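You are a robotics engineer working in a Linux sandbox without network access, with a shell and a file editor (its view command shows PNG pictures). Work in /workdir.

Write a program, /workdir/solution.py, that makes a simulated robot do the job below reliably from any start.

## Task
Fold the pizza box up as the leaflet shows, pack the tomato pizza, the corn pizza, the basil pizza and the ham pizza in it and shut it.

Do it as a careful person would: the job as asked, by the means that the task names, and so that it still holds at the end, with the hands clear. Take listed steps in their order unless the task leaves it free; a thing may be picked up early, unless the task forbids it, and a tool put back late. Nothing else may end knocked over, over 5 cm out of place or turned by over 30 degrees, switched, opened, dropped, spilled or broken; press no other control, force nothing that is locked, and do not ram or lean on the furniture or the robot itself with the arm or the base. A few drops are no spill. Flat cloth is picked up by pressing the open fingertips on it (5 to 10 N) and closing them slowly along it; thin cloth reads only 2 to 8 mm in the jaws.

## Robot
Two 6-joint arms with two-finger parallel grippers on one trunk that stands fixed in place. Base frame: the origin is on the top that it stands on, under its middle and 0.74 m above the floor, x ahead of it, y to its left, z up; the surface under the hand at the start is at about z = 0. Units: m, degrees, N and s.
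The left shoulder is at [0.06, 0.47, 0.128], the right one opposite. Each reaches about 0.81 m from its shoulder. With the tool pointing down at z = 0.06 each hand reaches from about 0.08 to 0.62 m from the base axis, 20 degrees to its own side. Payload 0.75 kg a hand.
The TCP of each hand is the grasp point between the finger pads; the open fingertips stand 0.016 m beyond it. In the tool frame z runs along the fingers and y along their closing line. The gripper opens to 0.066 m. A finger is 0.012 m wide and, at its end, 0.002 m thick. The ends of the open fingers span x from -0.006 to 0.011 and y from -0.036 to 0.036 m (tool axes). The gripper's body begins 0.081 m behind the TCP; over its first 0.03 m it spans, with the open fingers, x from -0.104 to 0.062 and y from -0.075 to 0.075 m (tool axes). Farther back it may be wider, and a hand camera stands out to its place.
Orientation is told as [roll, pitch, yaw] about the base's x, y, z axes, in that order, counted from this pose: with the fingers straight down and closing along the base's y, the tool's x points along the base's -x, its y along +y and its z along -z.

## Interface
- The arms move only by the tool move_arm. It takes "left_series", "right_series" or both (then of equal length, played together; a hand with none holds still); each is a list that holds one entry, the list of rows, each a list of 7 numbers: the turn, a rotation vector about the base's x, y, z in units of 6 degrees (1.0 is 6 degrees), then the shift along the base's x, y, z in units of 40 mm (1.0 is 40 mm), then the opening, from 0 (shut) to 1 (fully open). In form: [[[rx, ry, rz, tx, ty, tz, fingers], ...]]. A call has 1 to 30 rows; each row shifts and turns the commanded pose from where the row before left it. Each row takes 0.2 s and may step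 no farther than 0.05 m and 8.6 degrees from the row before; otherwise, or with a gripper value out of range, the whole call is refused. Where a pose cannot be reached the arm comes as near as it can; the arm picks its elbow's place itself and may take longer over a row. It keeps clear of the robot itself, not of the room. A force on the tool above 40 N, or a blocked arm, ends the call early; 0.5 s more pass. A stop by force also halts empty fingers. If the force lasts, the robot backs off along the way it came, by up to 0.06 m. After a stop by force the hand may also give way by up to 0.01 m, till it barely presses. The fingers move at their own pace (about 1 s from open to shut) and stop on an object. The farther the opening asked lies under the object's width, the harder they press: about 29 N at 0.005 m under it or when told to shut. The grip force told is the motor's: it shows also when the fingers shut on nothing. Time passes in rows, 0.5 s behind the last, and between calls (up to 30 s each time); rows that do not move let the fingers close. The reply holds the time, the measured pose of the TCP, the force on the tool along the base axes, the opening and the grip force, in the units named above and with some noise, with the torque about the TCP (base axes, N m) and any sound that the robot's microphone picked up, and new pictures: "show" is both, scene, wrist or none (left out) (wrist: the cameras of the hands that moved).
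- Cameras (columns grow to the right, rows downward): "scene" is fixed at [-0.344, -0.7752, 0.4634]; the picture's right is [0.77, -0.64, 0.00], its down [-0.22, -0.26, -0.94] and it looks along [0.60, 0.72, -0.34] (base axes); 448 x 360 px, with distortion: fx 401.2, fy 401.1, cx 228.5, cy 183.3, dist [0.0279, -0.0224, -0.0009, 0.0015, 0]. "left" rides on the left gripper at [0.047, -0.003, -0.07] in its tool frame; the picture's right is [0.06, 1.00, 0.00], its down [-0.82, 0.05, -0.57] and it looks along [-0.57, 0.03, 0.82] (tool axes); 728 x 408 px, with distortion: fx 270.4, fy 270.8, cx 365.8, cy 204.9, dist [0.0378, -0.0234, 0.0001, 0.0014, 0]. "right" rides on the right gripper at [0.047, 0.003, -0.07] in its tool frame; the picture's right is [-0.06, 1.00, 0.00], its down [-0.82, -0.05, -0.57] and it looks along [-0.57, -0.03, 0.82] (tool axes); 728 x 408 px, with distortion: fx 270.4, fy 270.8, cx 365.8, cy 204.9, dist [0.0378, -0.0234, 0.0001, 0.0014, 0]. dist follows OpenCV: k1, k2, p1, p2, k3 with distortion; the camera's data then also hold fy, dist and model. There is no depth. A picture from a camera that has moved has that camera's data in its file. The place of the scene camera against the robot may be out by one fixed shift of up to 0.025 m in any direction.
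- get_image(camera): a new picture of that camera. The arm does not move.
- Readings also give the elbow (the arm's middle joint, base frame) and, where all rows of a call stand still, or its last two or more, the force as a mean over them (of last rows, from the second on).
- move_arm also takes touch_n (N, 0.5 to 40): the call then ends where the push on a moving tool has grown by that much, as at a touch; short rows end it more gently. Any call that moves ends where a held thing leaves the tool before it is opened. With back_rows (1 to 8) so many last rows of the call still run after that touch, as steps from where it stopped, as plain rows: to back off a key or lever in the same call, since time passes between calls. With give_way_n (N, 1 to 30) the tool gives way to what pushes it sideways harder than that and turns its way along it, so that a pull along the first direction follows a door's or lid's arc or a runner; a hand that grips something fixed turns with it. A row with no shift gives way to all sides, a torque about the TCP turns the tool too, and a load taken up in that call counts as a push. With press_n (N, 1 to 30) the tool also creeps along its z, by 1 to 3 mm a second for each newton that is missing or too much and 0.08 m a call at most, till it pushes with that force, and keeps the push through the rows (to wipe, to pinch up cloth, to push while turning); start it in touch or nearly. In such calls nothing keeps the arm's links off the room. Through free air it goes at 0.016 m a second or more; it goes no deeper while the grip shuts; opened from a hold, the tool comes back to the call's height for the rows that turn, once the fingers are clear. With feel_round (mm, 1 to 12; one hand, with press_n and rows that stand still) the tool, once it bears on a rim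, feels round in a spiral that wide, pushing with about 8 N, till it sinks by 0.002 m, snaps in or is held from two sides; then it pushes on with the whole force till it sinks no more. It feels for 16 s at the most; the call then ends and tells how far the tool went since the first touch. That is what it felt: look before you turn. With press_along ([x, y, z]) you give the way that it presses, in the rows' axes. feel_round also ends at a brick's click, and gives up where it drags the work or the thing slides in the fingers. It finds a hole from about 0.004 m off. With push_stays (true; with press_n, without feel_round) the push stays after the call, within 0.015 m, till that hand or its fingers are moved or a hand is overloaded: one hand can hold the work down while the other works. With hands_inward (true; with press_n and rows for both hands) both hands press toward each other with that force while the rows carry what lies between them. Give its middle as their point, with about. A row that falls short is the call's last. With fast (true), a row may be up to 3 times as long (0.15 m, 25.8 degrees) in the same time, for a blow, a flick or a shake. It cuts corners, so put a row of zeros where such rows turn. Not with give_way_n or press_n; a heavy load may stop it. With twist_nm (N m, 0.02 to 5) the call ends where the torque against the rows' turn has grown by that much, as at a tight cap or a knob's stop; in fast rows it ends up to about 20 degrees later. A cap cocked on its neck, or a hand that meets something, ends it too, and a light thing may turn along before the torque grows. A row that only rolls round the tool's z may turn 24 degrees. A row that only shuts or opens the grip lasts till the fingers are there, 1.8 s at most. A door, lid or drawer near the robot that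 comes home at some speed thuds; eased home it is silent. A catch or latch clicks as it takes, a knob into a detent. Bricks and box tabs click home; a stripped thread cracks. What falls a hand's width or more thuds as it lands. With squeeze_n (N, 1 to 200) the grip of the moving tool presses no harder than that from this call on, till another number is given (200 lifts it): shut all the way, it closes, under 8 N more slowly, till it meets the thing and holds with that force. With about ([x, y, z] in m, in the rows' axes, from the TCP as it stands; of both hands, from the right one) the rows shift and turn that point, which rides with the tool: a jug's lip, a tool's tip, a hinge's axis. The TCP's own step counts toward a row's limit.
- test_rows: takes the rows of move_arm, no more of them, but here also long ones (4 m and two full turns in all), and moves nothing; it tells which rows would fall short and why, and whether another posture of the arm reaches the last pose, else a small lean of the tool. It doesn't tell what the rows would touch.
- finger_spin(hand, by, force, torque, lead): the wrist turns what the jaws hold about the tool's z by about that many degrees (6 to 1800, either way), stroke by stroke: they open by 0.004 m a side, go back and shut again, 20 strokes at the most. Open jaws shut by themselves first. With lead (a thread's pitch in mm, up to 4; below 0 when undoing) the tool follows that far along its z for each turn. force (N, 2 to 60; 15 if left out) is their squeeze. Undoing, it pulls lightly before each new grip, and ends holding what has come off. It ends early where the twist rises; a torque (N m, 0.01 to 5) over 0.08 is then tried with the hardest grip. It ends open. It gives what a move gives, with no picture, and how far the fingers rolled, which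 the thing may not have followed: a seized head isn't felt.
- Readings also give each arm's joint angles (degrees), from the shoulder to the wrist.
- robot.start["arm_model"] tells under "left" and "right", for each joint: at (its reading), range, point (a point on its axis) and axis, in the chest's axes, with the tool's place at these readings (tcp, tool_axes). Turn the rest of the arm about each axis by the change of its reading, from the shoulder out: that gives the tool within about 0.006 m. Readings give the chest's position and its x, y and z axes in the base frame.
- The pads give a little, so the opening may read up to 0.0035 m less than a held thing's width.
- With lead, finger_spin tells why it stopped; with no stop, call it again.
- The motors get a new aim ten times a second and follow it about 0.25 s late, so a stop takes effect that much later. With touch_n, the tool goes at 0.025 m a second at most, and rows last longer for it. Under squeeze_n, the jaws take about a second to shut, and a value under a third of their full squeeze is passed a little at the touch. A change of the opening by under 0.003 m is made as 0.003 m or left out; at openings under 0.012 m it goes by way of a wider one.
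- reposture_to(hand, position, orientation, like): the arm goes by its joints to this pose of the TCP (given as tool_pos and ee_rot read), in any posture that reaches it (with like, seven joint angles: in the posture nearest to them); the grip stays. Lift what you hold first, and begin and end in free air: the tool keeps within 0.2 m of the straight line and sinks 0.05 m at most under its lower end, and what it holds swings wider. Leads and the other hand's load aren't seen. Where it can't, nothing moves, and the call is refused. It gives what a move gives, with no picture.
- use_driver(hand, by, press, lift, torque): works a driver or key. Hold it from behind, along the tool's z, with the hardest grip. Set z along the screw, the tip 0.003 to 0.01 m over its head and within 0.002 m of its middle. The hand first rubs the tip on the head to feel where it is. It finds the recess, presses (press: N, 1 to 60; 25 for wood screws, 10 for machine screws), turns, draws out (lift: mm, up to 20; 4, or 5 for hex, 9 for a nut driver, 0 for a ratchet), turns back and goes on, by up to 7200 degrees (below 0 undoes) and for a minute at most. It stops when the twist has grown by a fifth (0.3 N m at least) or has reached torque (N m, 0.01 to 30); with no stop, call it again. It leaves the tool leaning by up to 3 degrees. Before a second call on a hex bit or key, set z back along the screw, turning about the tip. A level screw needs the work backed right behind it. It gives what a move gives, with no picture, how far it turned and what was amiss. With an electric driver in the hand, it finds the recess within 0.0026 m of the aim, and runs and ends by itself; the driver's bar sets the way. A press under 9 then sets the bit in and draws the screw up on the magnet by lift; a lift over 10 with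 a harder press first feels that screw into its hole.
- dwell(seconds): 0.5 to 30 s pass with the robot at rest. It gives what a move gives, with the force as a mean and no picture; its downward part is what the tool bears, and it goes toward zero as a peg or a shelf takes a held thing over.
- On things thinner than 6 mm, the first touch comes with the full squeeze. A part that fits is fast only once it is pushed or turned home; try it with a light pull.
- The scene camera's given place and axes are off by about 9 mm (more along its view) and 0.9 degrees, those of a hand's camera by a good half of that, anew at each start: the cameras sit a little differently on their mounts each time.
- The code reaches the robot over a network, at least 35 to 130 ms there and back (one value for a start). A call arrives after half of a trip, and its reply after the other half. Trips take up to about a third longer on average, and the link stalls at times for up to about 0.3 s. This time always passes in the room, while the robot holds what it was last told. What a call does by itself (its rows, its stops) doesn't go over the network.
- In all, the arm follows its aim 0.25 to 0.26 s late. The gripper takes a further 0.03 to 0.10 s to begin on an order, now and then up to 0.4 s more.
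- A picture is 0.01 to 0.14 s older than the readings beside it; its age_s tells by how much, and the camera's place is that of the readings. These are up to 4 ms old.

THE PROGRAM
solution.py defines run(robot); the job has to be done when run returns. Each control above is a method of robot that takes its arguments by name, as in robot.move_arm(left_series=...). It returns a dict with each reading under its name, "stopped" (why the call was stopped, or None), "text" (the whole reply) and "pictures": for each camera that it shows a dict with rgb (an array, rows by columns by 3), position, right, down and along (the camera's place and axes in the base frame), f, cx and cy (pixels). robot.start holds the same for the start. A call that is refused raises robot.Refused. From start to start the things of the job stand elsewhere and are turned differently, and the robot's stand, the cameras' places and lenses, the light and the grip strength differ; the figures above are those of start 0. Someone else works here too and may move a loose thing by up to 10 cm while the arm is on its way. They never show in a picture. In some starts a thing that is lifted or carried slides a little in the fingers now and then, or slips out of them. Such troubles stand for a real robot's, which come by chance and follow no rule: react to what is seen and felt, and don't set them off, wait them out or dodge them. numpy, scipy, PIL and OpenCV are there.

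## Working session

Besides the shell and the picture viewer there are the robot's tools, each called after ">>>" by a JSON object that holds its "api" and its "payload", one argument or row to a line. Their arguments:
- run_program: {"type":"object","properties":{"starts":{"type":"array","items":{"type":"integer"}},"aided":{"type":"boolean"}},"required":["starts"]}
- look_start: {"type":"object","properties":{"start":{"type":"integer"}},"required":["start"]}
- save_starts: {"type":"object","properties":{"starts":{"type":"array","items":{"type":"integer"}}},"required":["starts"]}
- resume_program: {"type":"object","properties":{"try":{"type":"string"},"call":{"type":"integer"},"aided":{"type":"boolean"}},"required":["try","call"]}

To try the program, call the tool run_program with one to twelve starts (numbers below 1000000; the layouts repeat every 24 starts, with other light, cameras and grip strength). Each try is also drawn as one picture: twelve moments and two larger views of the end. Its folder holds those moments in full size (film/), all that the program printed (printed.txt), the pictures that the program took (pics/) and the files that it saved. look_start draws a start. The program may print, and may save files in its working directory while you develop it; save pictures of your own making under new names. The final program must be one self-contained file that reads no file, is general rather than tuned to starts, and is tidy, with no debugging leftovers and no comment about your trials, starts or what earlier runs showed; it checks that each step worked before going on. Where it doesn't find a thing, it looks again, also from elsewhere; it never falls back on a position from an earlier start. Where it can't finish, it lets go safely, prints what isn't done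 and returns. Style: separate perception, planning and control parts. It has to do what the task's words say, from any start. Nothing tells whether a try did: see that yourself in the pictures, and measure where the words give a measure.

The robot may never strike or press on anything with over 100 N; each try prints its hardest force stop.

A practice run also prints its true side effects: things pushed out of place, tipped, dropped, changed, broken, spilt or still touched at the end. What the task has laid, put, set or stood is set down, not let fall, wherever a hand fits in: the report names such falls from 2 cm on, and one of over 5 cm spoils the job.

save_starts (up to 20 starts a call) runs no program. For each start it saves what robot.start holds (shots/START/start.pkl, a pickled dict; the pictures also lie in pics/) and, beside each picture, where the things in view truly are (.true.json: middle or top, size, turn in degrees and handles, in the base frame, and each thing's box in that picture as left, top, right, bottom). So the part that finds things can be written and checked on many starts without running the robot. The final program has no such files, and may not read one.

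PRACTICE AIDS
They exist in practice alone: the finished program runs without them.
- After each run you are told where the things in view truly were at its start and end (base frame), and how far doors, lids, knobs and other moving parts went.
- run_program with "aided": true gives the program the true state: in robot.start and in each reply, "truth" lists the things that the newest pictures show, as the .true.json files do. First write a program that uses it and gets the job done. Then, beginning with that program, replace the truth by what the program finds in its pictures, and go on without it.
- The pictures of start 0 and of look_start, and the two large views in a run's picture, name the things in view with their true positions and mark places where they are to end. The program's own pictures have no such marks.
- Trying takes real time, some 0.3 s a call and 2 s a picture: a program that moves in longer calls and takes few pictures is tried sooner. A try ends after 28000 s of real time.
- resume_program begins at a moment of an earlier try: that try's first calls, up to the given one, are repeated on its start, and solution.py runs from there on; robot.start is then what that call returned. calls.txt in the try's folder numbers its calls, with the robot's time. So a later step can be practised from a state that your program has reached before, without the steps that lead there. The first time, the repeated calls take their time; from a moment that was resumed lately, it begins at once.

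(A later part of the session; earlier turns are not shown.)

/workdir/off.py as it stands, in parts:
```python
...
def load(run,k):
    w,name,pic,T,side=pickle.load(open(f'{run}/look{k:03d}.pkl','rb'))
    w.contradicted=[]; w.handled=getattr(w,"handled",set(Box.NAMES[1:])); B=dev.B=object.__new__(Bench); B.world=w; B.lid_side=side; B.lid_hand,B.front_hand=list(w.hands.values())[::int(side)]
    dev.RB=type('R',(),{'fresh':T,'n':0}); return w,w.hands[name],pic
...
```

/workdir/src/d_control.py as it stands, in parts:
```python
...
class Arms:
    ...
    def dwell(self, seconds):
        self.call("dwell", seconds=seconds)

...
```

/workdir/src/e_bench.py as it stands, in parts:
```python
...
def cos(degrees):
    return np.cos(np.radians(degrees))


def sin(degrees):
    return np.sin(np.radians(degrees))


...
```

>>> {"api": "resume_program", "payload": {
  "try": "109_start209",
  "call": 710,
  "aided": true
}}

```text
start 209: the program ran to its end; ended at 1599 s after 44 calls; force stops 0; side effects: pizza ham broken; picture: runs/112_start209/film.png
truly, at the start (base frame, m): pizza box middle [0.158, 0.129, 0.002], turned -9.0 degrees; tomato pizza middle [0.147, -0.221, 0.021], turned -63.0 degrees; corn pizza middle [0.185, -0.307, 0.021], turned 20.0 degrees; basil pizza middle [0.28, -0.265, 0.021], turned 116.0 degrees; ham pizza middle [0.243, -0.179, 0.021], turned -159.0 degrees; pizza box right front ear middle [0.251, -0.004, 0.002], turned to -0.0 degrees (shut 90.0, open 0.0); pizza box right side middle [0.269, 0.112, 0.002], turned to 0.0 degrees (shut 90.0, open 0.0); leaflet middle [0.436, 0.24, 0.133], turned -92.0 degrees; pizza box right back ear middle [0.286, 0.227, 0.002], turned to 0.0 degrees (shut 90.0, open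 0.0); pizza box front wall middle [0.141, 0.013, 0.002], turned to -0.0 degrees (shut 90.0, open 0.0); pizza box wall top middle [0.136, -0.015, 0.002], turned to -0.0 degrees (shut 90.0, open 0.0); pizza box inner wall middle [0.132, -0.042, 0.002], turned to 0.0 degrees (shut 90.0, open 0.0); pizza box back wall middle [0.176, 0.244, 0.002], turned to -0.0 degrees (shut 90.0, open 0.0); wooden serving board middle [0.214, -0.243, 0.006], turned -66.0 degrees; pizza box right lid wing middle [0.293, 0.343, 0.002], turned to 0.0 degrees (shut 90.0, open 0.0); pizza box left side middle [0.048, 0.146, 0.002], turned to 0.0 degrees (shut 90.0, open 0.0)
truly, at the end (base frame, m): pizza box middle [0.195, 0.028, 0.002], turned 0.0 degrees; tomato pizza middle [0.163, 0.067, 0.012], turned 1.0 degrees; pizza box inside top [0.195, 0.03, 0.003], turned 0.0 degrees; corn pizza middle [0.237, 0.056, 0.012], turned 1.0 degrees; basil pizza middle [0.221, -0.01, 0.012], turned -179.0 degrees; ham pizza middle [0.244, -0.175, 0.021], turned -159.0 degrees; pizza box lid flap middle [0.193, 0.258, 0.181], turned to 81.9 degrees (shut 90.0, open 0.0); wooden serving board middle [0.214, -0.243, 0.006], turned -66.0 degrees; pizza box front wall middle [0.195, -0.063, 0.027], turned to 89.4 degrees (shut 90.0, open 0.0); pizza box wall top middle [0.195, -0.06, 0.052], turned to 90.4 degrees (shut 90.0, open 0.0); pizza box inner wall middle [0.195, -0.056, 0.027], turned to 88.8 degrees (shut 90.0, open 0.0); pizza box lid middle [0.194, 0.215, 0.1], turned to 7.7 degrees (shut 90.0, open 0.0); pizza box right lid wing middle [0.276, 0.202, 0.115], turned to 89.5 degrees (shut 90.0, open 0.0); pizza box left lid wing middle [0.112, 0.202, 0.115], turned to 89.6 degrees (shut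 90.0, open 0.0); pizza box right side middle [0.281, 0.029, 0.027], turned to 89.2 degrees (shut 90.0, open 0.0); pizza box left side middle [0.108, 0.028, 0.027], turned to 89.4 degrees (shut 90.0, open 0.0)
truly, parts that move: pizza box right front ear turns from 90 (shut) to 0 (open) degrees: -0 at the start, -0 to -0 on the way, -0 at the end; pizza box right side turns from 90 (shut) to 0 (open) degrees: 0 at the start, 0 to 89.2 on the way, 89.2 at the end; pizza box right back ear turns from 90 (shut) to 0 (open) degrees: 0 at the start, 0 to 0 on the way, 0 at the end; pizza box front wall turns from 90 (shut) to 0 (open) degrees: -0 at the start, -0 to 89.4 on the way, 89.4 at the end; pizza box wall top turns from 90 (shut) to 0 (open) degrees: -0 at the start, -0 to 90.4 on the way, 90.4 at the end; pizza box inner wall turns from 90 (shut) to 0 (open) degrees: 0 at the start, 0 to 88.8 on the way, 88.8 at the end; pizza box back wall turns from 90 (shut) to 0 (open) degrees: -0 at the start, -0 to -0 on the way, -0 at the end; pizza box right lid wing turns from 90 (shut) to 0 (open) degrees: 0 at the start, 0 to 89.5 on the way, 89.5 at the end
== squeeze 1.0
grip 1540.8 open 0.0543 grip 1.1 0.0356 None
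dwell 1541.8 open 0.0542 grip 0.5 0.0355 None
dwell 1542.9 open 0.0542 grip 0.7 0.0354 None
dwell 1543.9 open 0.0542 grip 1.0 0.0354 None
dwell 1545.0 open 0.0543 grip 0.9 0.0353 None
dwell 1546.0 open 0.0543 grip 1.3 0.0352 None
lift 1547.0 open 0.0542 grip 0.6 0.0356 None
dwell 1549.5 open 0.0502 grip 1.8 0.0372 None
down 1550.5 open 0.0503 grip 2.4 0.0363 None
open 1552.0 open 0.066 grip 0.1 0.0357 None
== squeeze 2.0
grip 1554.2 open 0.0507 grip 1.7 0.0345 None
dwell 1555.2 open 0.0508 grip 1.7 0.0345 None
dwell 1556.3 open 0.0508 grip 1.4 0.0344 None
dwell 1557.3 open 0.0508 grip 1.8 0.0343 None
dwell 1558.4 open 0.0508 grip 1.7 0.0343 None
dwell 1559.4 open 0.0508 grip 2.0 0.0342 None
lift 1560.4 open 0.0507 grip 1.7 0.036 None
dwell 1562.9 open 0.0507 grip 1.7 0.0366 None
down 1563.9 open 0.0508 grip 1.6 0.0356 None
open 1565.3 open 0.0658 grip 0.1 0.0352 None
== squeeze 2.5
grip 1567.8 open 0.05 grip 2.3 0.035 None
dwell 1568.9 open 0.0499 grip 1.9 0.035 None
dwell 1569.9 open 0.0499 grip 2.3 0.035 None
dwell 1571.0 open 0.0499 grip 1.9 0.035 None
dwell 1572.0 open 0.0499 grip 1.7 0.0349 None
dwell 1573.1 open 0.0499 grip 2.0 0.0349 None
lift 1574.0 open 0.0499 grip 2.5 0.0353 None
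dwell 1576.6 open 0.0499 grip 1.6 0.0359 None
down 1577.5 open 0.0499 grip 2.2 0.0359 None
open 1578.9 open 0.0659 grip 0.1 0.0356 None
== steps
step 60 1580.0 open 0.0589 grip 0.0 0.0354 None
dwell 1581.6 open 0.0589 grip 0.1 0.035 None
step 57 1583.1 open 0.0582 grip 0.0 0.0345 None
dwell 1584.7 open 0.0582 grip 0.1 0.0347 None
step 54 1585.8 open 0.0522 grip 1.6 0.0346 None
dwell 1587.4 open 0.0522 grip 1.8 0.0346 None
step 51 1588.5 open 0.0511 grip 2.2 0.0345 None
dwell 1590.1 open 0.0511 grip 1.7 0.0344 None
step 48 1591.4 open 0.0478 grip 0.1 0.0342 stopped in row 2 (right hand): the held thing left the tool; the commanded pose is now the measured one
dwell 1592.9 open 0.0482 grip 1.2 0.0342 None
lift 1593.9 open 0.0482 grip 1.5 0.0376 None
dwell 1596.4 open 0.0482 grip 1.2 0.0383 None
down 1597.4 open 0.0482 grip 1.0 0.0379 None
open 1598.7 open 0.066 grip 0.1 0.0377 None
```

```bash
cat /workdir/runs/112_start209/printed.txt
```

```text
== squeeze 1.0
grip 1540.8 open 0.0543 grip 1.1 0.0356 None
dwell 1541.8 open 0.0542 grip 0.5 0.0355 None
dwell 1542.9 open 0.0542 grip 0.7 0.0354 None
dwell 1543.9 open 0.0542 grip 1.0 0.0354 None
dwell 1545.0 open 0.0543 grip 0.9 0.0353 None
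dwell 1546.0 open 0.0543 grip 1.3 0.0352 None
lift 1547.0 open 0.0542 grip 0.6 0.0356 None
dwell 1549.5 open 0.0502 grip 1.8 0.0372 None
down 1550.5 open 0.0503 grip 2.4 0.0363 None
open 1552.0 open 0.066 grip 0.1 0.0357 None
== squeeze 2.0
grip 1554.2 open 0.0507 grip 1.7 0.0345 None
dwell 1555.2 open 0.0508 grip 1.7 0.0345 None
dwell 1556.3 open 0.0508 grip 1.4 0.0344 None
dwell 1557.3 open 0.0508 grip 1.8 0.0343 None
dwell 1558.4 open 0.0508 grip 1.7 0.0343 None
dwell 1559.4 open 0.0508 grip 2.0 0.0342 None
lift 1560.4 open 0.0507 grip 1.7 0.036 None
dwell 1562.9 open 0.0507 grip 1.7 0.0366 None
down 1563.9 open 0.0508 grip 1.6 0.0356 None
open 1565.3 open 0.0658 grip 0.1 0.0352 None
== squeeze 2.5
grip 1567.8 open 0.05 grip 2.3 0.035 None
dwell 1568.9 open 0.0499 grip 1.9 0.035 None
dwell 1569.9 open 0.0499 grip 2.3 0.035 None
dwell 1571.0 open 0.0499 grip 1.9 0.035 None
dwell 1572.0 open 0.0499 grip 1.7 0.0349 None
dwell 1573.1 open 0.0499 grip 2.0 0.0349 None
lift 1574.0 open 0.0499 grip 2.5 0.0353 None
dwell 1576.6 open 0.0499 grip 1.6 0.0359 None
down 1577.5 open 0.0499 grip 2.2 0.0359 None
open 1578.9 open 0.0659 grip 0.1 0.0356 None
== steps
step 60 1580.0 open 0.0589 grip 0.0 0.0354 None
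dwell 1581.6 open 0.0589 grip 0.1 0.035 None
step 57 1583.1 open 0.0582 grip 0.0 0.0345 None
dwell 1584.7 open 0.0582 grip 0.1 0.0347 None
step 54 1585.8 open 0.0522 grip 1.6 0.0346 None
dwell 1587.4 open 0.0522 grip 1.8 0.0346 None
step 51 1588.5 open 0.0511 grip 2.2 0.0345 None
dwell 1590.1 open 0.0511 grip 1.7 0.0344 None
step 48 1591.4 open 0.0478 grip 0.1 0.0342 stopped in row 2 (right hand): the held thing left the tool; the commanded pose is now the measured one
dwell 1592.9 open 0.0482 grip 1.2 0.0342 None
lift 1593.9 open 0.0482 grip 1.5 0.0376 None
dwell 1596.4 open 0.0482 grip 1.2 0.0383 None
down 1597.4 open 0.0482 grip 1.0 0.0379 None
open 1598.7 open 0.066 grip 0.1 0.0377 None
```

```bash
cd /workdir && f=$(ls shots/*/pics/*scene*.true.json | head -1); python3 - <<EOF
import json
d=json.load(open("$f"))
for t in (d if isinstance(d,list) else d.get("things",d)):
    if isinstance(t,dict) and ("pizza" in t.get("name","") and "box" not in t.get("name","") or "board" in t.get("name","")): print(t)
EOF
cat > solution.py <<'EOF'
def show(tag, r):
    t = [x for x in r.get("truth", []) if x.get("name","").startswith("ham")]
    print(tag, r["time"], "open", r["right_gripper_width"], "grip", r["right_finger_force"], "z", r["right_tool_pos"][2], "fz", r["right_wrist_force"][2], r["stopped"], [(x.get("middle"), x.get("size")) for x in t])
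def go(robot, tag, openings, dz=0.0, **kw):
    r = robot.move_arm(right_series=[[[0,0,0,0,0,dz/40,o/66] for o in openings]], **kw)
    show(tag, r)
    return r
def run(robot):
    for k in range(7):
        go(robot, "down %d" % (2*k+2), (66,), dz=-2)
    go(robot, "up", (66,66), dz=5)
    go(robot, "still", (66,), show="wrist")
    go(robot, "grip", (54,42,30,30,30,30), squeeze_n=3.5, show="both")
    for k in range(3):
        show("dwell", robot.dwell(seconds=0.5))
    go(robot, "lift", (30,30,30), dz=10, show="both")
    show("dwell", robot.dwell(seconds=2))
    go(robot, "down", (30,30,30), dz=-9)
    go(robot, "open", (66,66,66), show="wrist")
EOF
```

```text
{'name': 'tomato pizza', 'centre': [0.112, -0.203, 0.021], 'size': [0.056, 0.056, 0.017], 'yaw': -85.0, 'tilt': 0, 'foot_top_z': [0.012, 0.029], 'box': [192, 245, 230, 272]}
{'name': 'corn pizza', 'centre': [0.115, -0.297, 0.021], 'size': [0.056, 0.056, 0.017], 'yaw': -2.0, 'tilt': 0, 'foot_top_z': [0.012, 0.029], 'box': [222, 263, 264, 293]}
{'name': 'basil pizza', 'centre': [0.219, -0.292, 0.021], 'size': [0.056, 0.056, 0.017], 'yaw': 94.0, 'tilt': 0, 'foot_top_z': [0.012, 0.029], 'box': [260, 250, 268, 264]}
{'name': 'ham pizza', 'centre': [0.215, -0.198, 0.021], 'size': [0.056, 0.056, 0.017], 'yaw': 179.0, 'tilt': 0, 'foot_top_z': [0.012, 0.029], 'box': [229, 232, 264, 254]}
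{'name': 'wooden serving board', 'centre': [0.165, -0.247, 0.006], 'size': [0.18, 0.2, 0.012], 'yaw': -88.0, 'tilt': 0, 'foot_top_z': [0.0, 0.012], 'box': [180, 241, 274, 306]}
```

>>> {"api": "resume_program", "payload": {
  "try": "109_start209",
  "call": 710,
  "aided": true
}}

```text
start 209: the program ran to its end; ended at 1558 s after 17 calls; force stops 0; side effects: none; picture: runs/113_start209/film.png
truly, at the start (base frame, m): pizza box middle [0.158, 0.129, 0.002], turned -9.0 degrees; tomato pizza middle [0.147, -0.221, 0.021], turned -63.0 degrees; corn pizza middle [0.185, -0.307, 0.021], turned 20.0 degrees; basil pizza middle [0.28, -0.265, 0.021], turned 116.0 degrees; ham pizza middle [0.243, -0.179, 0.021], turned -159.0 degrees; pizza box right front ear middle [0.251, -0.004, 0.002], turned to -0.0 degrees (shut 90.0, open 0.0); pizza box right side middle [0.269, 0.112, 0.002], turned to 0.0 degrees (shut 90.0, open 0.0); leaflet middle [0.436, 0.24, 0.133], turned -92.0 degrees; pizza box right back ear middle [0.286, 0.227, 0.002], turned to 0.0 degrees (shut 90.0, open 0.0); pizza box front wall middle [0.141, 0.013, 0.002], turned to -0.0 degrees (shut 90.0, open 0.0); pizza box wall top middle [0.136, -0.015, 0.002], turned to -0.0 degrees (shut 90.0, open 0.0); pizza box inner wall middle [0.132, -0.042, 0.002], turned to 0.0 degrees (shut 90.0, open 0.0); pizza box back wall middle [0.176, 0.244, 0.002], turned to -0.0 degrees (shut 90.0, open 0.0); wooden serving board middle [0.214, -0.243, 0.006], turned -66.0 degrees; pizza box right lid wing middle [0.293, 0.343, 0.002], turned to 0.0 degrees (shut 90.0, open 0.0); pizza box left side middle [0.048, 0.146, 0.002], turned to 0.0 degrees (shut 90.0, open 0.0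)
truly, at the end (base frame, m): pizza box middle [0.195, 0.028, 0.002], turned 0.0 degrees; tomato pizza middle [0.163, 0.067, 0.012], turned 1.0 degrees; pizza box inside top [0.195, 0.03, 0.003], turned 0.0 degrees; corn pizza middle [0.237, 0.056, 0.012], turned 1.0 degrees; basil pizza middle [0.221, -0.01, 0.012], turned -179.0 degrees; ham pizza middle [0.243, -0.177, 0.021], turned -160.0 degrees; pizza box lid flap middle [0.193, 0.258, 0.181], turned to 81.9 degrees (shut 90.0, open 0.0); wooden serving board middle [0.214, -0.243, 0.006], turned -66.0 degrees; pizza box front wall middle [0.195, -0.063, 0.027], turned to 89.4 degrees (shut 90.0, open 0.0); pizza box wall top middle [0.195, -0.06, 0.052], turned to 90.4 degrees (shut 90.0, open 0.0); pizza box inner wall middle [0.195, -0.056, 0.027], turned to 88.8 degrees (shut 90.0, open 0.0); pizza box lid middle [0.194, 0.215, 0.1], turned to 7.7 degrees (shut 90.0, open 0.0); pizza box right lid wing middle [0.276, 0.202, 0.115], turned to 89.5 degrees (shut 90.0, open 0.0); pizza box left lid wing middle [0.112, 0.202, 0.115], turned to 89.6 degrees (shut 90.0, open 0.0); pizza box right side middle [0.281, 0.029, 0.027], turned to 89.2 degrees (shut 90.0, open 0.0); pizza box left side middle [0.108, 0.028, 0.027], turned to 89.4 degrees (shut 90.0, open 0.0)
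truly, parts that move: pizza box right front ear turns from 90 (shut) to 0 (open) degrees: -0 at the start, -0 to -0 on the way, -0 at the end; pizza box right side turns from 90 (shut) to 0 (open) degrees: 0 at the start, 0 to 89.2 on the way, 89.2 at the end; pizza box right back ear turns from 90 (shut) to 0 (open) degrees: 0 at the start, 0 to 0 on the way, 0 at the end; pizza box front wall turns from 90 (shut) to 0 (open) degrees: -0 at the start, -0 to 89.4 on the way, 89.4 at the end; pizza box wall top turns from 90 (shut) to 0 (open) degrees: -0 at the start, -0 to 90.4 on the way, 90.4 at the end; pizza box inner wall turns from 90 (shut) to 0 (open) degrees: 0 at the start, 0 to 88.8 on the way, 88.8 at the end; pizza box back wall turns from 90 (shut) to 0 (open) degrees: -0 at the start, -0 to -0 on the way, -0 at the end; pizza box right lid wing turns from 90 (shut) to 0 (open) degrees: 0 at the start, 0 to 89.5 on the way, 89.5 at the end
down 2 1539.0 open 0.066 grip 0.0 z 0.035 fz 1.3 None [(None, [0.056, 0.056, 0.017])]
down 4 1539.7 open 0.066 grip 0.1 z 0.0326 fz 0.8 None [(None, [0.056, 0.056, 0.017])]
down 6 1540.5 open 0.066 grip 0.1 z 0.0305 fz 1.0 None [(None, [0.056, 0.056, 0.017])]
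down 8 1541.2 open 0.0659 grip 0.0 z 0.0294 fz 3.6 None [(None, [0.056, 0.056, 0.017])]
down 10 1542.0 open 0.0656 grip 0.2 z 0.0293 fz 10.0 None [(None, [0.056, 0.056, 0.017])]
down 12 1542.8 open 0.0655 grip 0.1 z 0.0293 fz 16.5 None [(None, [0.056, 0.056, 0.017])]
down 14 1543.5 open 0.0655 grip 0.1 z 0.0292 fz 20.2 None [(None, [0.056, 0.056, 0.017])]
up 1544.5 open 0.066 grip 0.1 z 0.0295 fz 4.4 None [(None, [0.056, 0.056, 0.017])]
still 1545.2 open 0.066 grip 0.1 z 0.0294 fz 2.2 None [(None, [0.056, 0.056, 0.017])]
grip 1548.5 open 0.0472 grip 4.4 z 0.0295 fz 0.4 None [(None, [0.056, 0.056, 0.017])]
dwell 1549.6 open 0.0472 grip 4.0 z 0.0295 fz 1.1 None [(None, [0.056, 0.056, 0.017])]
dwell 1550.6 open 0.0472 grip 4.1 z 0.0295 fz 1.1 None [(None, [0.056, 0.056, 0.017])]
dwell 1551.7 open 0.0472 grip 4.1 z 0.0295 fz 0.9 None [(None, [0.056, 0.056, 0.017])]
lift 1552.8 open 0.0471 grip 4.0 z 0.0521 fz -2.4 None [(None, [0.056, 0.056, 0.017])]
dwell 1555.4 open 0.0471 grip 4.1 z 0.0534 fz -2.2 None [(None, [0.056, 0.056, 0.017])]
down 1556.5 open 0.0471 grip 4.3 z 0.0346 fz 1.3 None [(None, [0.056, 0.056, 0.017])]
open 1557.9 open 0.066 grip 0.1 z 0.0338 fz 0.9 None [(None, [0.056, 0.056, 0.017])]
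```

```bash
cd /workdir && cat > exp_grip.py <<'EOF'
import numpy as np
BOARD = 0.0294
def trial(robot, plan):
    r = robot.start
    home = np.array(r["right_tool_pos"]); yaw = np.radians(r["right_ee_rot"][2])
    close = np.array([-np.sin(yaw), np.cos(yaw), 0]); along = np.array([np.cos(yaw), np.sin(yaw), 0])
    def go(openings, d=(0, 0, 0), spin=0.0, **kw):
        n = len(openings)
        return robot.move_arm(right_series=[[[0, 0, spin/6/n, *[float(v)/0.04/n for v in d], o/66] for o in openings]], **kw)
    s = lambda r: "%.1f/%.1f%s" % (r["right_gripper_width"]*1000, r["right_finger_force"], "!" if r["stopped"] else "")
    for k, (sq, h, target) in enumerate(plan):
        goal = home*[1, 1, 0] + [0, 0, BOARD + h/1000] + close*0.002*((k % 3) - 1) + along*0.002*((k//3 % 3) - 1)
        spin = (4, -8, 4)[k % 3]
        r = go((66, 66), goal - r["right_tool_pos"], spin)
        r = go((66,), goal - r["right_tool_pos"])
        z = r["right_tool_pos"][2]
        a = go([54] + [max(42, target)] + [target]*4, squeeze_n=sq)
        b = go([target]*3, (0, 0, 0.03))
        c = go([target]*8)
        d = go([target]*6, (0, 0, z + 0.001 - c["right_tool_pos"][2] - 0.002))
        r = go((61, 61, 66, 66))
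        print("sq %.1f h %.1f  grip %s lift %s hold %s down %s  dz %.1f" % (sq, (z-BOARD)*1000, s(a), s(b), s(c), s(d), (a["right_tool_pos"][2]-z)*1000))
EOF
cat > solution.py <<'EOF'
import sys; sys.path.insert(0,'/workdir')
import exp_grip
def run(robot):
    exp_grip.trial(robot, [(2.0, h, 30) for h in (7,7,6,6,5,5,4,4,3,3,2,2,1,1,3,4,5,6,7,8)])
EOF
```

```text
(no output)
```

>>> {"api": "resume_program", "payload": {
  "try": "109_start209",
  "call": 710,
  "aided": true
}}

```text
start 209: the program ran to its end; ended at 1797 s after 140 calls; force stops 0; side effects: pizza ham broken; picture: runs/114_start209/film.png
truly, at the start (base frame, m): pizza box middle [0.158, 0.129, 0.002], turned -9.0 degrees; tomato pizza middle [0.147, -0.221, 0.021], turned -63.0 degrees; corn pizza middle [0.185, -0.307, 0.021], turned 20.0 degrees; basil pizza middle [0.28, -0.265, 0.021], turned 116.0 degrees; ham pizza middle [0.243, -0.179, 0.021], turned -159.0 degrees; pizza box right front ear middle [0.251, -0.004, 0.002], turned to -0.0 degrees (shut 90.0, open 0.0); pizza box right side middle [0.269, 0.112, 0.002], turned to 0.0 degrees (shut 90.0, open 0.0); leaflet middle [0.436, 0.24, 0.133], turned -92.0 degrees; pizza box right back ear middle [0.286, 0.227, 0.002], turned to 0.0 degrees (shut 90.0, open 0.0); pizza box front wall middle [0.141, 0.013, 0.002], turned to -0.0 degrees (shut 90.0, open 0.0); pizza box wall top middle [0.136, -0.015, 0.002], turned to -0.0 degrees (shut 90.0, open 0.0); pizza box inner wall middle [0.132, -0.042, 0.002], turned to 0.0 degrees (shut 90.0, open 0.0); pizza box back wall middle [0.176, 0.244, 0.002], turned to -0.0 degrees (shut 90.0, open 0.0); wooden serving board middle [0.214, -0.243, 0.006],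 turned -66.0 degrees; pizza box right lid wing middle [0.293, 0.343, 0.002], turned to 0.0 degrees (shut 90.0, open 0.0); pizza box left side middle [0.048, 0.146, 0.002], turned to 0.0 degrees (shut 90.0, open 0.0)
truly, at the end (base frame, m): pizza box middle [0.195, 0.028, 0.002], turned 0.0 degrees; tomato pizza middle [0.163, 0.067, 0.012], turned 1.0 degrees; pizza box inside top [0.195, 0.03, 0.003], turned 0.0 degrees; corn pizza middle [0.237, 0.056, 0.012], turned 1.0 degrees; basil pizza middle [0.221, -0.01, 0.012], turned -179.0 degrees; ham pizza middle [0.239, -0.18, 0.016], turned -164.0 degrees; pizza box lid flap middle [0.193, 0.258, 0.181], turned to 81.9 degrees (shut 90.0, open 0.0); wooden serving board middle [0.215, -0.243, 0.006], turned -66.0 degrees; pizza box front wall middle [0.195, -0.063, 0.027], turned to 89.4 degrees (shut 90.0, open 0.0); pizza box wall top middle [0.195, -0.06, 0.052], turned to 90.4 degrees (shut 90.0, open 0.0); pizza box inner wall middle [0.195, -0.056, 0.027], turned to 88.8 degrees (shut 90.0, open 0.0); pizza box lid middle [0.194, 0.215, 0.1], turned to 7.7 degrees (shut 90.0, open 0.0); pizza box right lid wing middle [0.276, 0.202, 0.115], turned to 89.5 degrees (shut 90.0, open 0.0); pizza box left lid wing middle [0.112, 0.202, 0.115], turned to 89.6 degrees (shut 90.0, open 0.0); pizza box right side middle [0.281, 0.029, 0.027], turned to 89.2 degrees (shut 90.0, open 0.0); pizza box left side middle [0.108, 0.028, 0.027], turned to 89.4 degrees (shut 90.0, open 0.0)
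truly, parts that move: pizza box right front ear turns from 90 (shut) to 0 (open) degrees: -0 at the start, -0 to -0 on the way, -0 at the end; pizza box right side turns from 90 (shut) to 0 (open) degrees: 0 at the start, 0 to 89.2 on the way, 89.2 at the end; pizza box right back ear turns from 90 (shut) to 0 (open) degrees: 0 at the start, 0 to 0 on the way, 0 at the end; pizza box front wall turns from 90 (shut) to 0 (open) degrees: -0 at the start, -0 to 89.4 on the way, 89.4 at the end; pizza box wall top turns from 90 (shut) to 0 (open) degrees: -0 at the start, -0 to 90.4 on the way, 90.4 at the end; pizza box inner wall turns from 90 (shut) to 0 (open) degrees: 0 at the start, 0 to 88.8 on the way, 88.8 at the end; pizza box back wall turns from 90 (shut) to 0 (open) degrees: -0 at the start, -0 to -0 on the way, -0 at the end; pizza box right lid wing turns from 90 (shut) to 0 (open) degrees: 0 at the start, 0 to 89.5 on the way, 89.5 at the end
sq 2.0 h 4.5  grip 48.8/2.8 lift 48.8/3.0 hold 48.8/3.2 down 48.8/2.6  dz -0.3
sq 2.0 h 6.9  grip 52.6/1.5 lift 41.6/0.0! hold 29.3/0.0 down 29.0/0.1  dz -1.2
sq 2.0 h 7.1  grip 40.4/4.2 lift 29.3/0.1 hold 29.3/0.1 down 29.3/0.0  dz -0.7
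sq 2.0 h 7.3  grip 52.7/1.1 lift 36.3/0.1 hold 30.3/0.1 down 30.3/0.0  dz -0.5
sq 2.0 h 4.5  grip 50.9/2.1 lift 50.8/2.3 hold 50.8/2.5 down 50.8/1.7  dz -0.5
sq 2.0 h 4.1  grip 49.3/3.0 lift 49.2/2.5 hold 49.2/3.3 down 49.2/2.7  dz -1.9
sq 2.0 h 3.9  grip 50.6/2.2 lift 50.6/2.7 hold 50.6/2.4 down 50.6/2.3  dz -0.5
sq 2.0 h 4.1  grip 52.3/0.9 lift 41.8/0.1! hold 29.8/0.1 down 29.7/0.0  dz -0.7
sq 2.0 h 6.3  grip 48.4/1.3 lift 32.1/0.1 hold 29.0/0.1 down 29.0/0.0  dz -0.3
sq 2.0 h 5.9  grip 55.5/3.0 lift 35.5/0.1! hold 29.5/0.0 down 29.5/0.1  dz -0.1
sq 2.0 h 6.4  grip 41.2/3.5 lift 30.3/0.0 hold 30.3/0.1 down 30.3/0.0  dz -0.5
sq 2.0 h 1.5  grip 51.1/1.8 lift 51.0/1.6 hold 51.0/1.6 down 51.0/1.8  dz -0.8
sq 2.0 h 1.1  grip 51.0/3.0 lift 47.9/4.0 hold 47.8/3.5 down 47.8/3.8  dz -0.4
sq 2.0 h 0.8  grip 50.8/3.3 lift 50.5/2.4 hold 50.4/2.1 down 50.4/2.2  dz -0.3
sq 2.0 h 1.2  grip 47.1/4.3 lift 47.1/4.3 hold 47.1/4.4 down 47.1/3.3  dz 0.2
sq 2.0 h 4.0  grip 50.2/2.9 lift 50.2/2.4 hold 50.2/2.8 down 50.2/2.9  dz -1.1
sq 2.0 h 5.2  grip 51.0/1.4 lift 50.9/1.7 hold 50.9/1.7 down 50.9/1.6  dz -0.8
sq 2.0 h 5.7  grip 50.8/1.6 lift 50.8/1.6 hold 50.8/1.9 down 50.8/2.2  dz -1.0
sq 2.0 h 6.9  grip 50.1/2.8 lift 50.0/2.6 hold 50.0/2.6 down 50.0/2.4  dz -1.7
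sq 2.0 h 6.3  grip 50.1/1.8 lift 50.0/2.4 hold 50.1/1.8 down 50.1/2.6  dz -0.3
```

```bash
cd /workdir && ls runs/114_start209/film runs/113_start209/pics; python3 - <<'EOF'
import cv2,glob,numpy as np
fs=sorted(glob.glob('runs/114_start209/film/*'))
print(fs)
EOF
```

```text
runs/113_start209/pics:
783_right.json
783_right.png
784_right.json
784_right.png
784_scene.json
784_scene.png
788_right.json
788_right.png
788_scene.json
788_scene.png
791_right.json
791_right.png

runs/114_start209/film:
00_1537s.png
01_1537s.png
02_1619s.png
03_1619s.png
04_1619s.png
05_1705s.png
06_1705s.png
07_1795s.png
08_1795s.png
09_1795s.png
10_1797s.png
11_1797s.png
['runs/114_start209/film/00_1537s.png', 'runs/114_start209/film/01_1537s.png', 'runs/114_start209/film/02_1619s.png', 'runs/114_start209/film/03_1619s.png', 'runs/114_start209/film/04_1619s.png', 'runs/114_start209/film/05_1705s.png', 'runs/114_start209/film/06_1705s.png', 'runs/114_start209/film/07_1795s.png', 'runs/114_start209/film/08_1795s.png', 'runs/114_start209/film/09_1795s.png', 'runs/114_start209/film/10_1797s.png', 'runs/114_start209/film/11_1797s.png']
```

View /workdir/runs/114_start209/film.png

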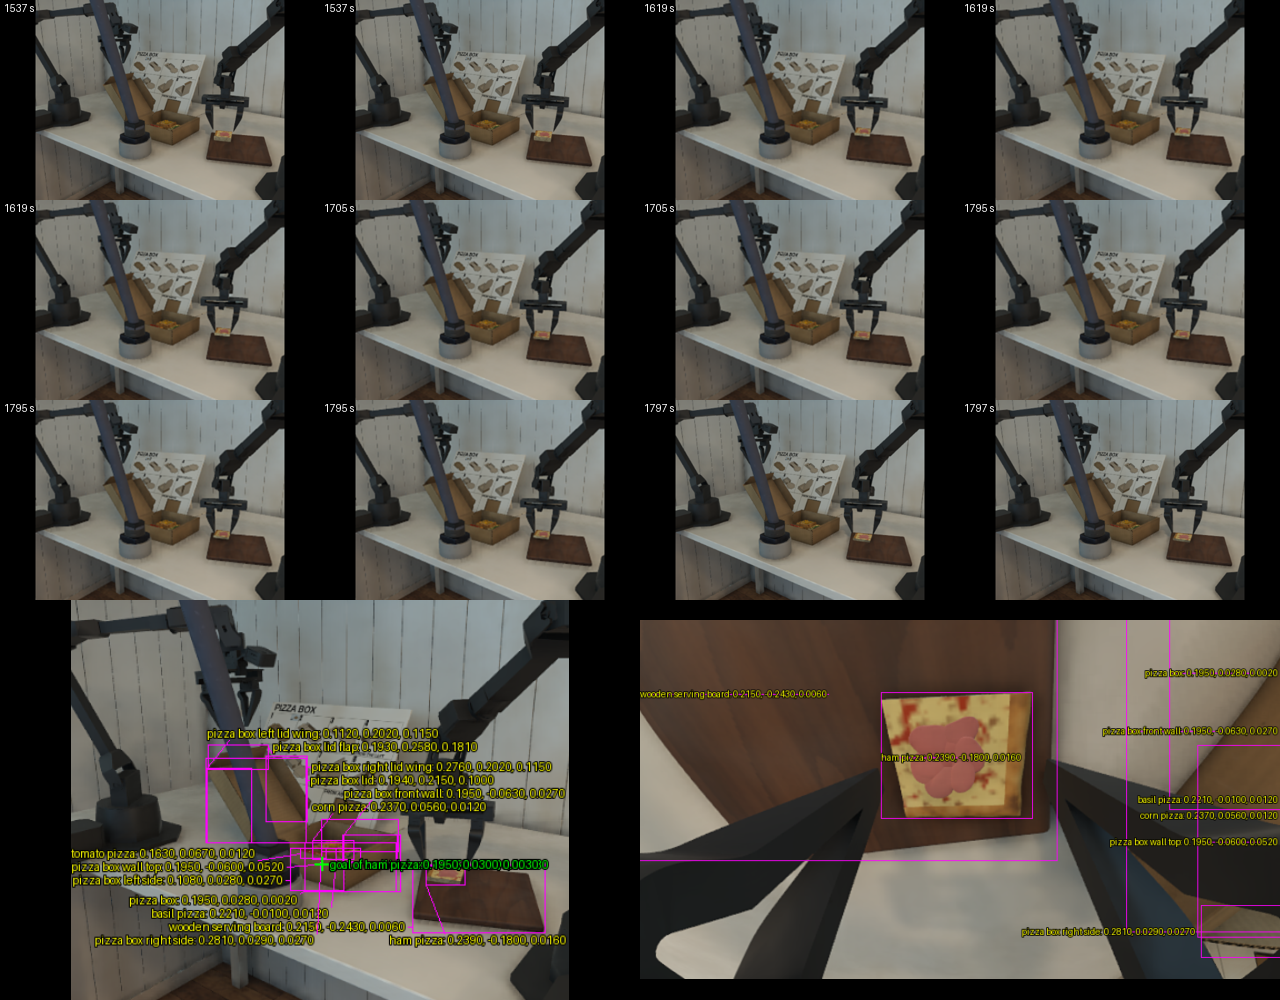

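```bash
cd /workdir && cat > exp_grip.py <<'EOF'
import numpy as np
BOARD = 0.0294
def trial(robot, plan):
    r = robot.start
    home = np.array(r["right_tool_pos"]); yaw = np.radians(r["right_ee_rot"][2])
    close = np.array([-np.sin(yaw), np.cos(yaw), 0]); along = np.array([np.cos(yaw), np.sin(yaw), 0])
    def go(openings, d=(0, 0, 0), spin=0.0, **kw):
        n = len(openings)
        return robot.move_arm(right_series=[[[0, 0, spin/6/n, *[float(v)/0.04/n for v in d], o/66] for o in openings]], **kw)
    s = lambda r: "%.1f/%.1f%s" % (r["right_gripper_width"]*1000, r["right_finger_force"], "!" if r["stopped"] else "")
    for k, (sq, h, target) in enumerate(plan):
        goal = home*[1, 1, 0] + [0, 0, BOARD + h/1000] + close*0.002*((k % 3) - 1) + along*0.002*((k//3 % 3) - 1)
        spin = (4, -8, 4)[k % 3]
        r = go((66, 66, 66), goal + [0, 0, 0.012] - r["right_tool_pos"], spin)
        r = go((66, 66), goal - r["right_tool_pos"] - [0, 0, 0.002])
        r = go((66,), (goal - r["right_tool_pos"])*[1, 1, 0] + [0, 0, min(0, goal[2] - r["right_tool_pos"][2])])
        z, fz = r["right_tool_pos"][2], r["right_wrist_force"][2]
        a = go([54] + [max(42, target)] + [target]*4, squeeze_n=sq)
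        b = go([target]*3, (0, 0, 0.03))
        c = go([target]*8)
        d = go([target]*6, (0, 0, z + 0.001 - c["right_tool_pos"][2] - 0.003))
        r = go((61, 61, 66, 66))
        print("sq %.1f h %.1f fz %.0f grip %s lift %s hold %s down %s  dz %.1f hd %.1f" % (sq, (z-BOARD)*1000, fz, s(a), s(b), s(c), s(d), (a["right_tool_pos"][2]-z)*1000, (d["right_tool_pos"][2]-BOARD)*1000))
EOF
cat > solution.py <<'EOF'
import sys; sys.path.insert(0,'/workdir')
import exp_grip
def run(robot):
    exp_grip.trial(robot, [(sq, h, 30) for sq in (3.0, 3.5) for h in (2,2,1,1,0,0,-1,3,3)])
EOF
grep -n "def " src/e_bench.py; grep -n -A28 "def touch" src/e_bench.py
```

```text
9:def cos(degrees):
13:def sin(degrees):
17:def sweep(first, last, step):
28:    def __init__(self, robot):
36:    def way(self, direction):
39:    def local(self, position):
43:    def aim(self, place, fingers, camera, opening=66, push=(0, 0, 0)):
47:    def panel(self, name, folds=None):
53:    def on_panel(self, name, flat, folds=None):
57:    def side(self, hand):
63:    def travel(self, hand, goal, height=0.0):
66:    def park(self, hand, height=0.0):
70:    def let_go(self, hand):
78:    def clear_hands(self):
97:    def look(self, hand, wary=False):
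100:    def look_from(self, hand, spot, height=0.0, wary=False):
104:    def vantage(self, x, y, camera, high=135):
108:    def overview(self, hand, out=130, high=170):
111:    def inspect(self, hand, spot, height=0.0):
126:    def judge(self, hand, spot, likely, other, odds, height=0.0):
135:    def find_box(self):
151:    def rough_place(self):
170:    def find_camera(self, hand):
193:    def holds_card(hand):
196:    def hold(self, hand, y, newtons=20):
203:    def unhold(self, hand):
207:    def place_box(self, side, x, y):
218:    def way_round_mast(self, goal):
227:    def carry(self, hand, wall, goal):
231:        def with_box_at(x, y, heading):
```

>>> {"api": "resume_program", "payload": {
  "try": "109_start209",
  "call": 710,
  "aided": true
}}

```text
start 209: the program ran to its end; ended at 1811 s after 144 calls; force stops 0; side effects: pizza ham broken; picture: runs/115_start209/film.png
truly, at the start (base frame, m): pizza box middle [0.158, 0.129, 0.002], turned -9.0 degrees; tomato pizza middle [0.147, -0.221, 0.021], turned -63.0 degrees; corn pizza middle [0.185, -0.307, 0.021], turned 20.0 degrees; basil pizza middle [0.28, -0.265, 0.021], turned 116.0 degrees; ham pizza middle [0.243, -0.179, 0.021], turned -159.0 degrees; pizza box right front ear middle [0.251, -0.004, 0.002], turned to -0.0 degrees (shut 90.0, open 0.0); pizza box right side middle [0.269, 0.112, 0.002], turned to 0.0 degrees (shut 90.0, open 0.0); leaflet middle [0.436, 0.24, 0.133], turned -92.0 degrees; pizza box right back ear middle [0.286, 0.227, 0.002], turned to 0.0 degrees (shut 90.0, open 0.0); pizza box front wall middle [0.141, 0.013, 0.002], turned to -0.0 degrees (shut 90.0, open 0.0); pizza box wall top middle [0.136, -0.015, 0.002], turned to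 -0.0 degrees (shut 90.0, open 0.0); pizza box inner wall middle [0.132, -0.042, 0.002], turned to 0.0 degrees (shut 90.0, open 0.0); pizza box back wall middle [0.176, 0.244, 0.002], turned to -0.0 degrees (shut 90.0, open 0.0); wooden serving board middle [0.214, -0.243, 0.006], turned -66.0 degrees; pizza box right lid wing middle [0.293, 0.343, 0.002], turned to 0.0 degrees (shut 90.0, open 0.0); pizza box left side middle [0.048, 0.146, 0.002], turned to 0.0 degrees (shut 90.0, open 0.0)
truly, at the end (base frame, m): pizza box middle [0.195, 0.028, 0.002], turned 0.0 degrees; tomato pizza middle [0.163, 0.067, 0.012], turned 1.0 degrees; pizza box inside top [0.195, 0.03, 0.003], turned 0.0 degrees; corn pizza middle [0.237, 0.056, 0.012], turned 1.0 degrees; basil pizza middle [0.221, -0.01, 0.012], turned -179.0 degrees; ham pizza middle [0.257, -0.175, 0.016], turned -164.0 degrees; pizza box lid flap middle [0.193, 0.258, 0.181], turned to 81.9 degrees (shut 90.0, open 0.0); wooden serving board middle [0.215, -0.239, 0.006], turned -66.0 degrees; pizza box front wall middle [0.195, -0.063, 0.027], turned to 89.4 degrees (shut 90.0, open 0.0); pizza box wall top middle [0.195, -0.06, 0.052], turned to 90.4 degrees (shut 90.0, open 0.0); pizza box inner wall middle [0.195, -0.056, 0.027], turned to 88.8 degrees (shut 90.0, open 0.0); pizza box lid middle [0.194, 0.215, 0.1], turned to 7.7 degrees (shut 90.0, open 0.0); pizza box right lid wing middle [0.276, 0.202, 0.115], turned to 89.5 degrees (shut 90.0, open 0.0); pizza box left lid wing middle [0.112, 0.202, 0.115], turned to 89.6 degrees (shut 90.0, open 0.0); pizza box right side middle [0.281, 0.029, 0.027], turned to 89.2 degrees (shut 90.0, open 0.0); pizza box left side middle [0.108, 0.028, 0.027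], turned to 89.4 degrees (shut 90.0, open 0.0)
truly, parts that move: pizza box right front ear turns from 90 (shut) to 0 (open) degrees: -0 at the start, -0 to -0 on the way, -0 at the end; pizza box right side turns from 90 (shut) to 0 (open) degrees: 0 at the start, 0 to 89.2 on the way, 89.2 at the end; pizza box right back ear turns from 90 (shut) to 0 (open) degrees: 0 at the start, 0 to 0 on the way, 0 at the end; pizza box front wall turns from 90 (shut) to 0 (open) degrees: -0 at the start, -0 to 89.4 on the way, 89.4 at the end; pizza box wall top turns from 90 (shut) to 0 (open) degrees: -0 at the start, -0 to 90.4 on the way, 90.4 at the end; pizza box inner wall turns from 90 (shut) to 0 (open) degrees: 0 at the start, 0 to 88.8 on the way, 88.8 at the end; pizza box back wall turns from 90 (shut) to 0 (open) degrees: -0 at the start, -0 to -0 on the way, -0 at the end; pizza box right lid wing turns from 90 (shut) to 0 (open) degrees: 0 at the start, 0 to 89.5 on the way, 89.5 at the end
sq 3.0 h 2.4 fz 2 grip 50.5/2.0 lift 50.5/1.8 hold 50.5/1.8 down 50.5/1.9  dz -0.8 hd 11.5
sq 3.0 h 2.3 fz 1 grip 51.4/1.8 lift 51.0/1.9 hold 51.0/2.5 down 51.0/2.0  dz -1.5 hd 10.9
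sq 3.0 h 1.8 fz 1 grip 50.1/2.2 lift 50.1/1.9 hold 50.1/2.1 down 50.1/1.8  dz -1.9 hd 9.5
sq 3.0 h 2.6 fz 1 grip 50.9/1.6 lift 47.2/3.9 hold 47.3/4.1 down 47.3/4.2  dz -1.5 hd 11.3
sq 3.0 h -0.2 fz 3 grip 55.5/2.5 lift 48.6/3.0 hold 48.5/2.8 down 48.5/2.9  dz 0.1 hd 7.0
sq 3.0 h 0.2 fz 1 grip 49.1/2.2 lift 49.1/2.6 hold 49.1/3.0 down 49.1/2.7  dz 0.0 hd 7.4
sq 3.0 h -0.2 fz 5 grip 55.8/2.0 lift 41.6/0.0! hold 29.6/0.1 down 29.4/0.1  dz -0.1 hd 8.6
sq 3.0 h 4.9 fz 25 grip 56.7/2.0 lift 46.5/0.0 hold 28.5/0.1 down 28.5/0.1  dz 0.6 hd 13.1
sq 3.0 h 5.8 fz 14 grip 47.2/2.5 lift 30.4/0.1 hold 30.4/0.0 down 30.4/0.1  dz -0.1 hd 12.6
sq 3.5 h 5.9 fz 11 grip 53.5/4.1 lift 36.2/0.0 hold 30.2/0.0 down 30.2/0.1  dz 0.1 hd 13.4
sq 3.5 h 4.6 fz 21 grip 55.2/3.7 lift 38.2/0.1 hold 29.2/0.0 down 29.2/0.0  dz 0.8 hd 12.0
sq 3.5 h 1.9 fz 2 grip 44.3/8.5 lift 45.1/4.8 hold 45.1/4.7 down 45.1/4.6  dz -2.0 hd 10.0
sq 3.5 h 1.5 fz 1 grip 48.7/2.8 lift 45.9/4.9 hold 45.5/4.5 down 45.5/3.9  dz -1.5 hd 9.2
sq 3.5 h 0.4 fz 7 grip 45.8/3.4 lift 46.0/3.5 hold 46.0/3.9 down 46.0/4.4  dz -0.1 hd 9.6
sq 3.5 h 0.4 fz 1 grip 49.4/2.2 lift 45.8/3.9 hold 45.8/4.0 down 45.7/3.7  dz -0.4 hd 7.5
sq 3.5 h 0.1 fz 3 grip 49.1/2.4 lift 49.0/2.6 hold 49.0/1.7 down 49.0/2.1  dz 0.0 hd 8.6
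sq 3.5 h 4.0 fz 1 grip 49.1/2.4 lift 48.4/2.0 hold 48.4/2.8 down 48.4/2.6  dz -0.8 hd 12.4
sq 3.5 h 1.8 fz 1 grip 48.9/2.5 lift 48.8/2.7 hold 48.8/2.2 down 48.8/2.5  dz -0.4 hd 8.7
```

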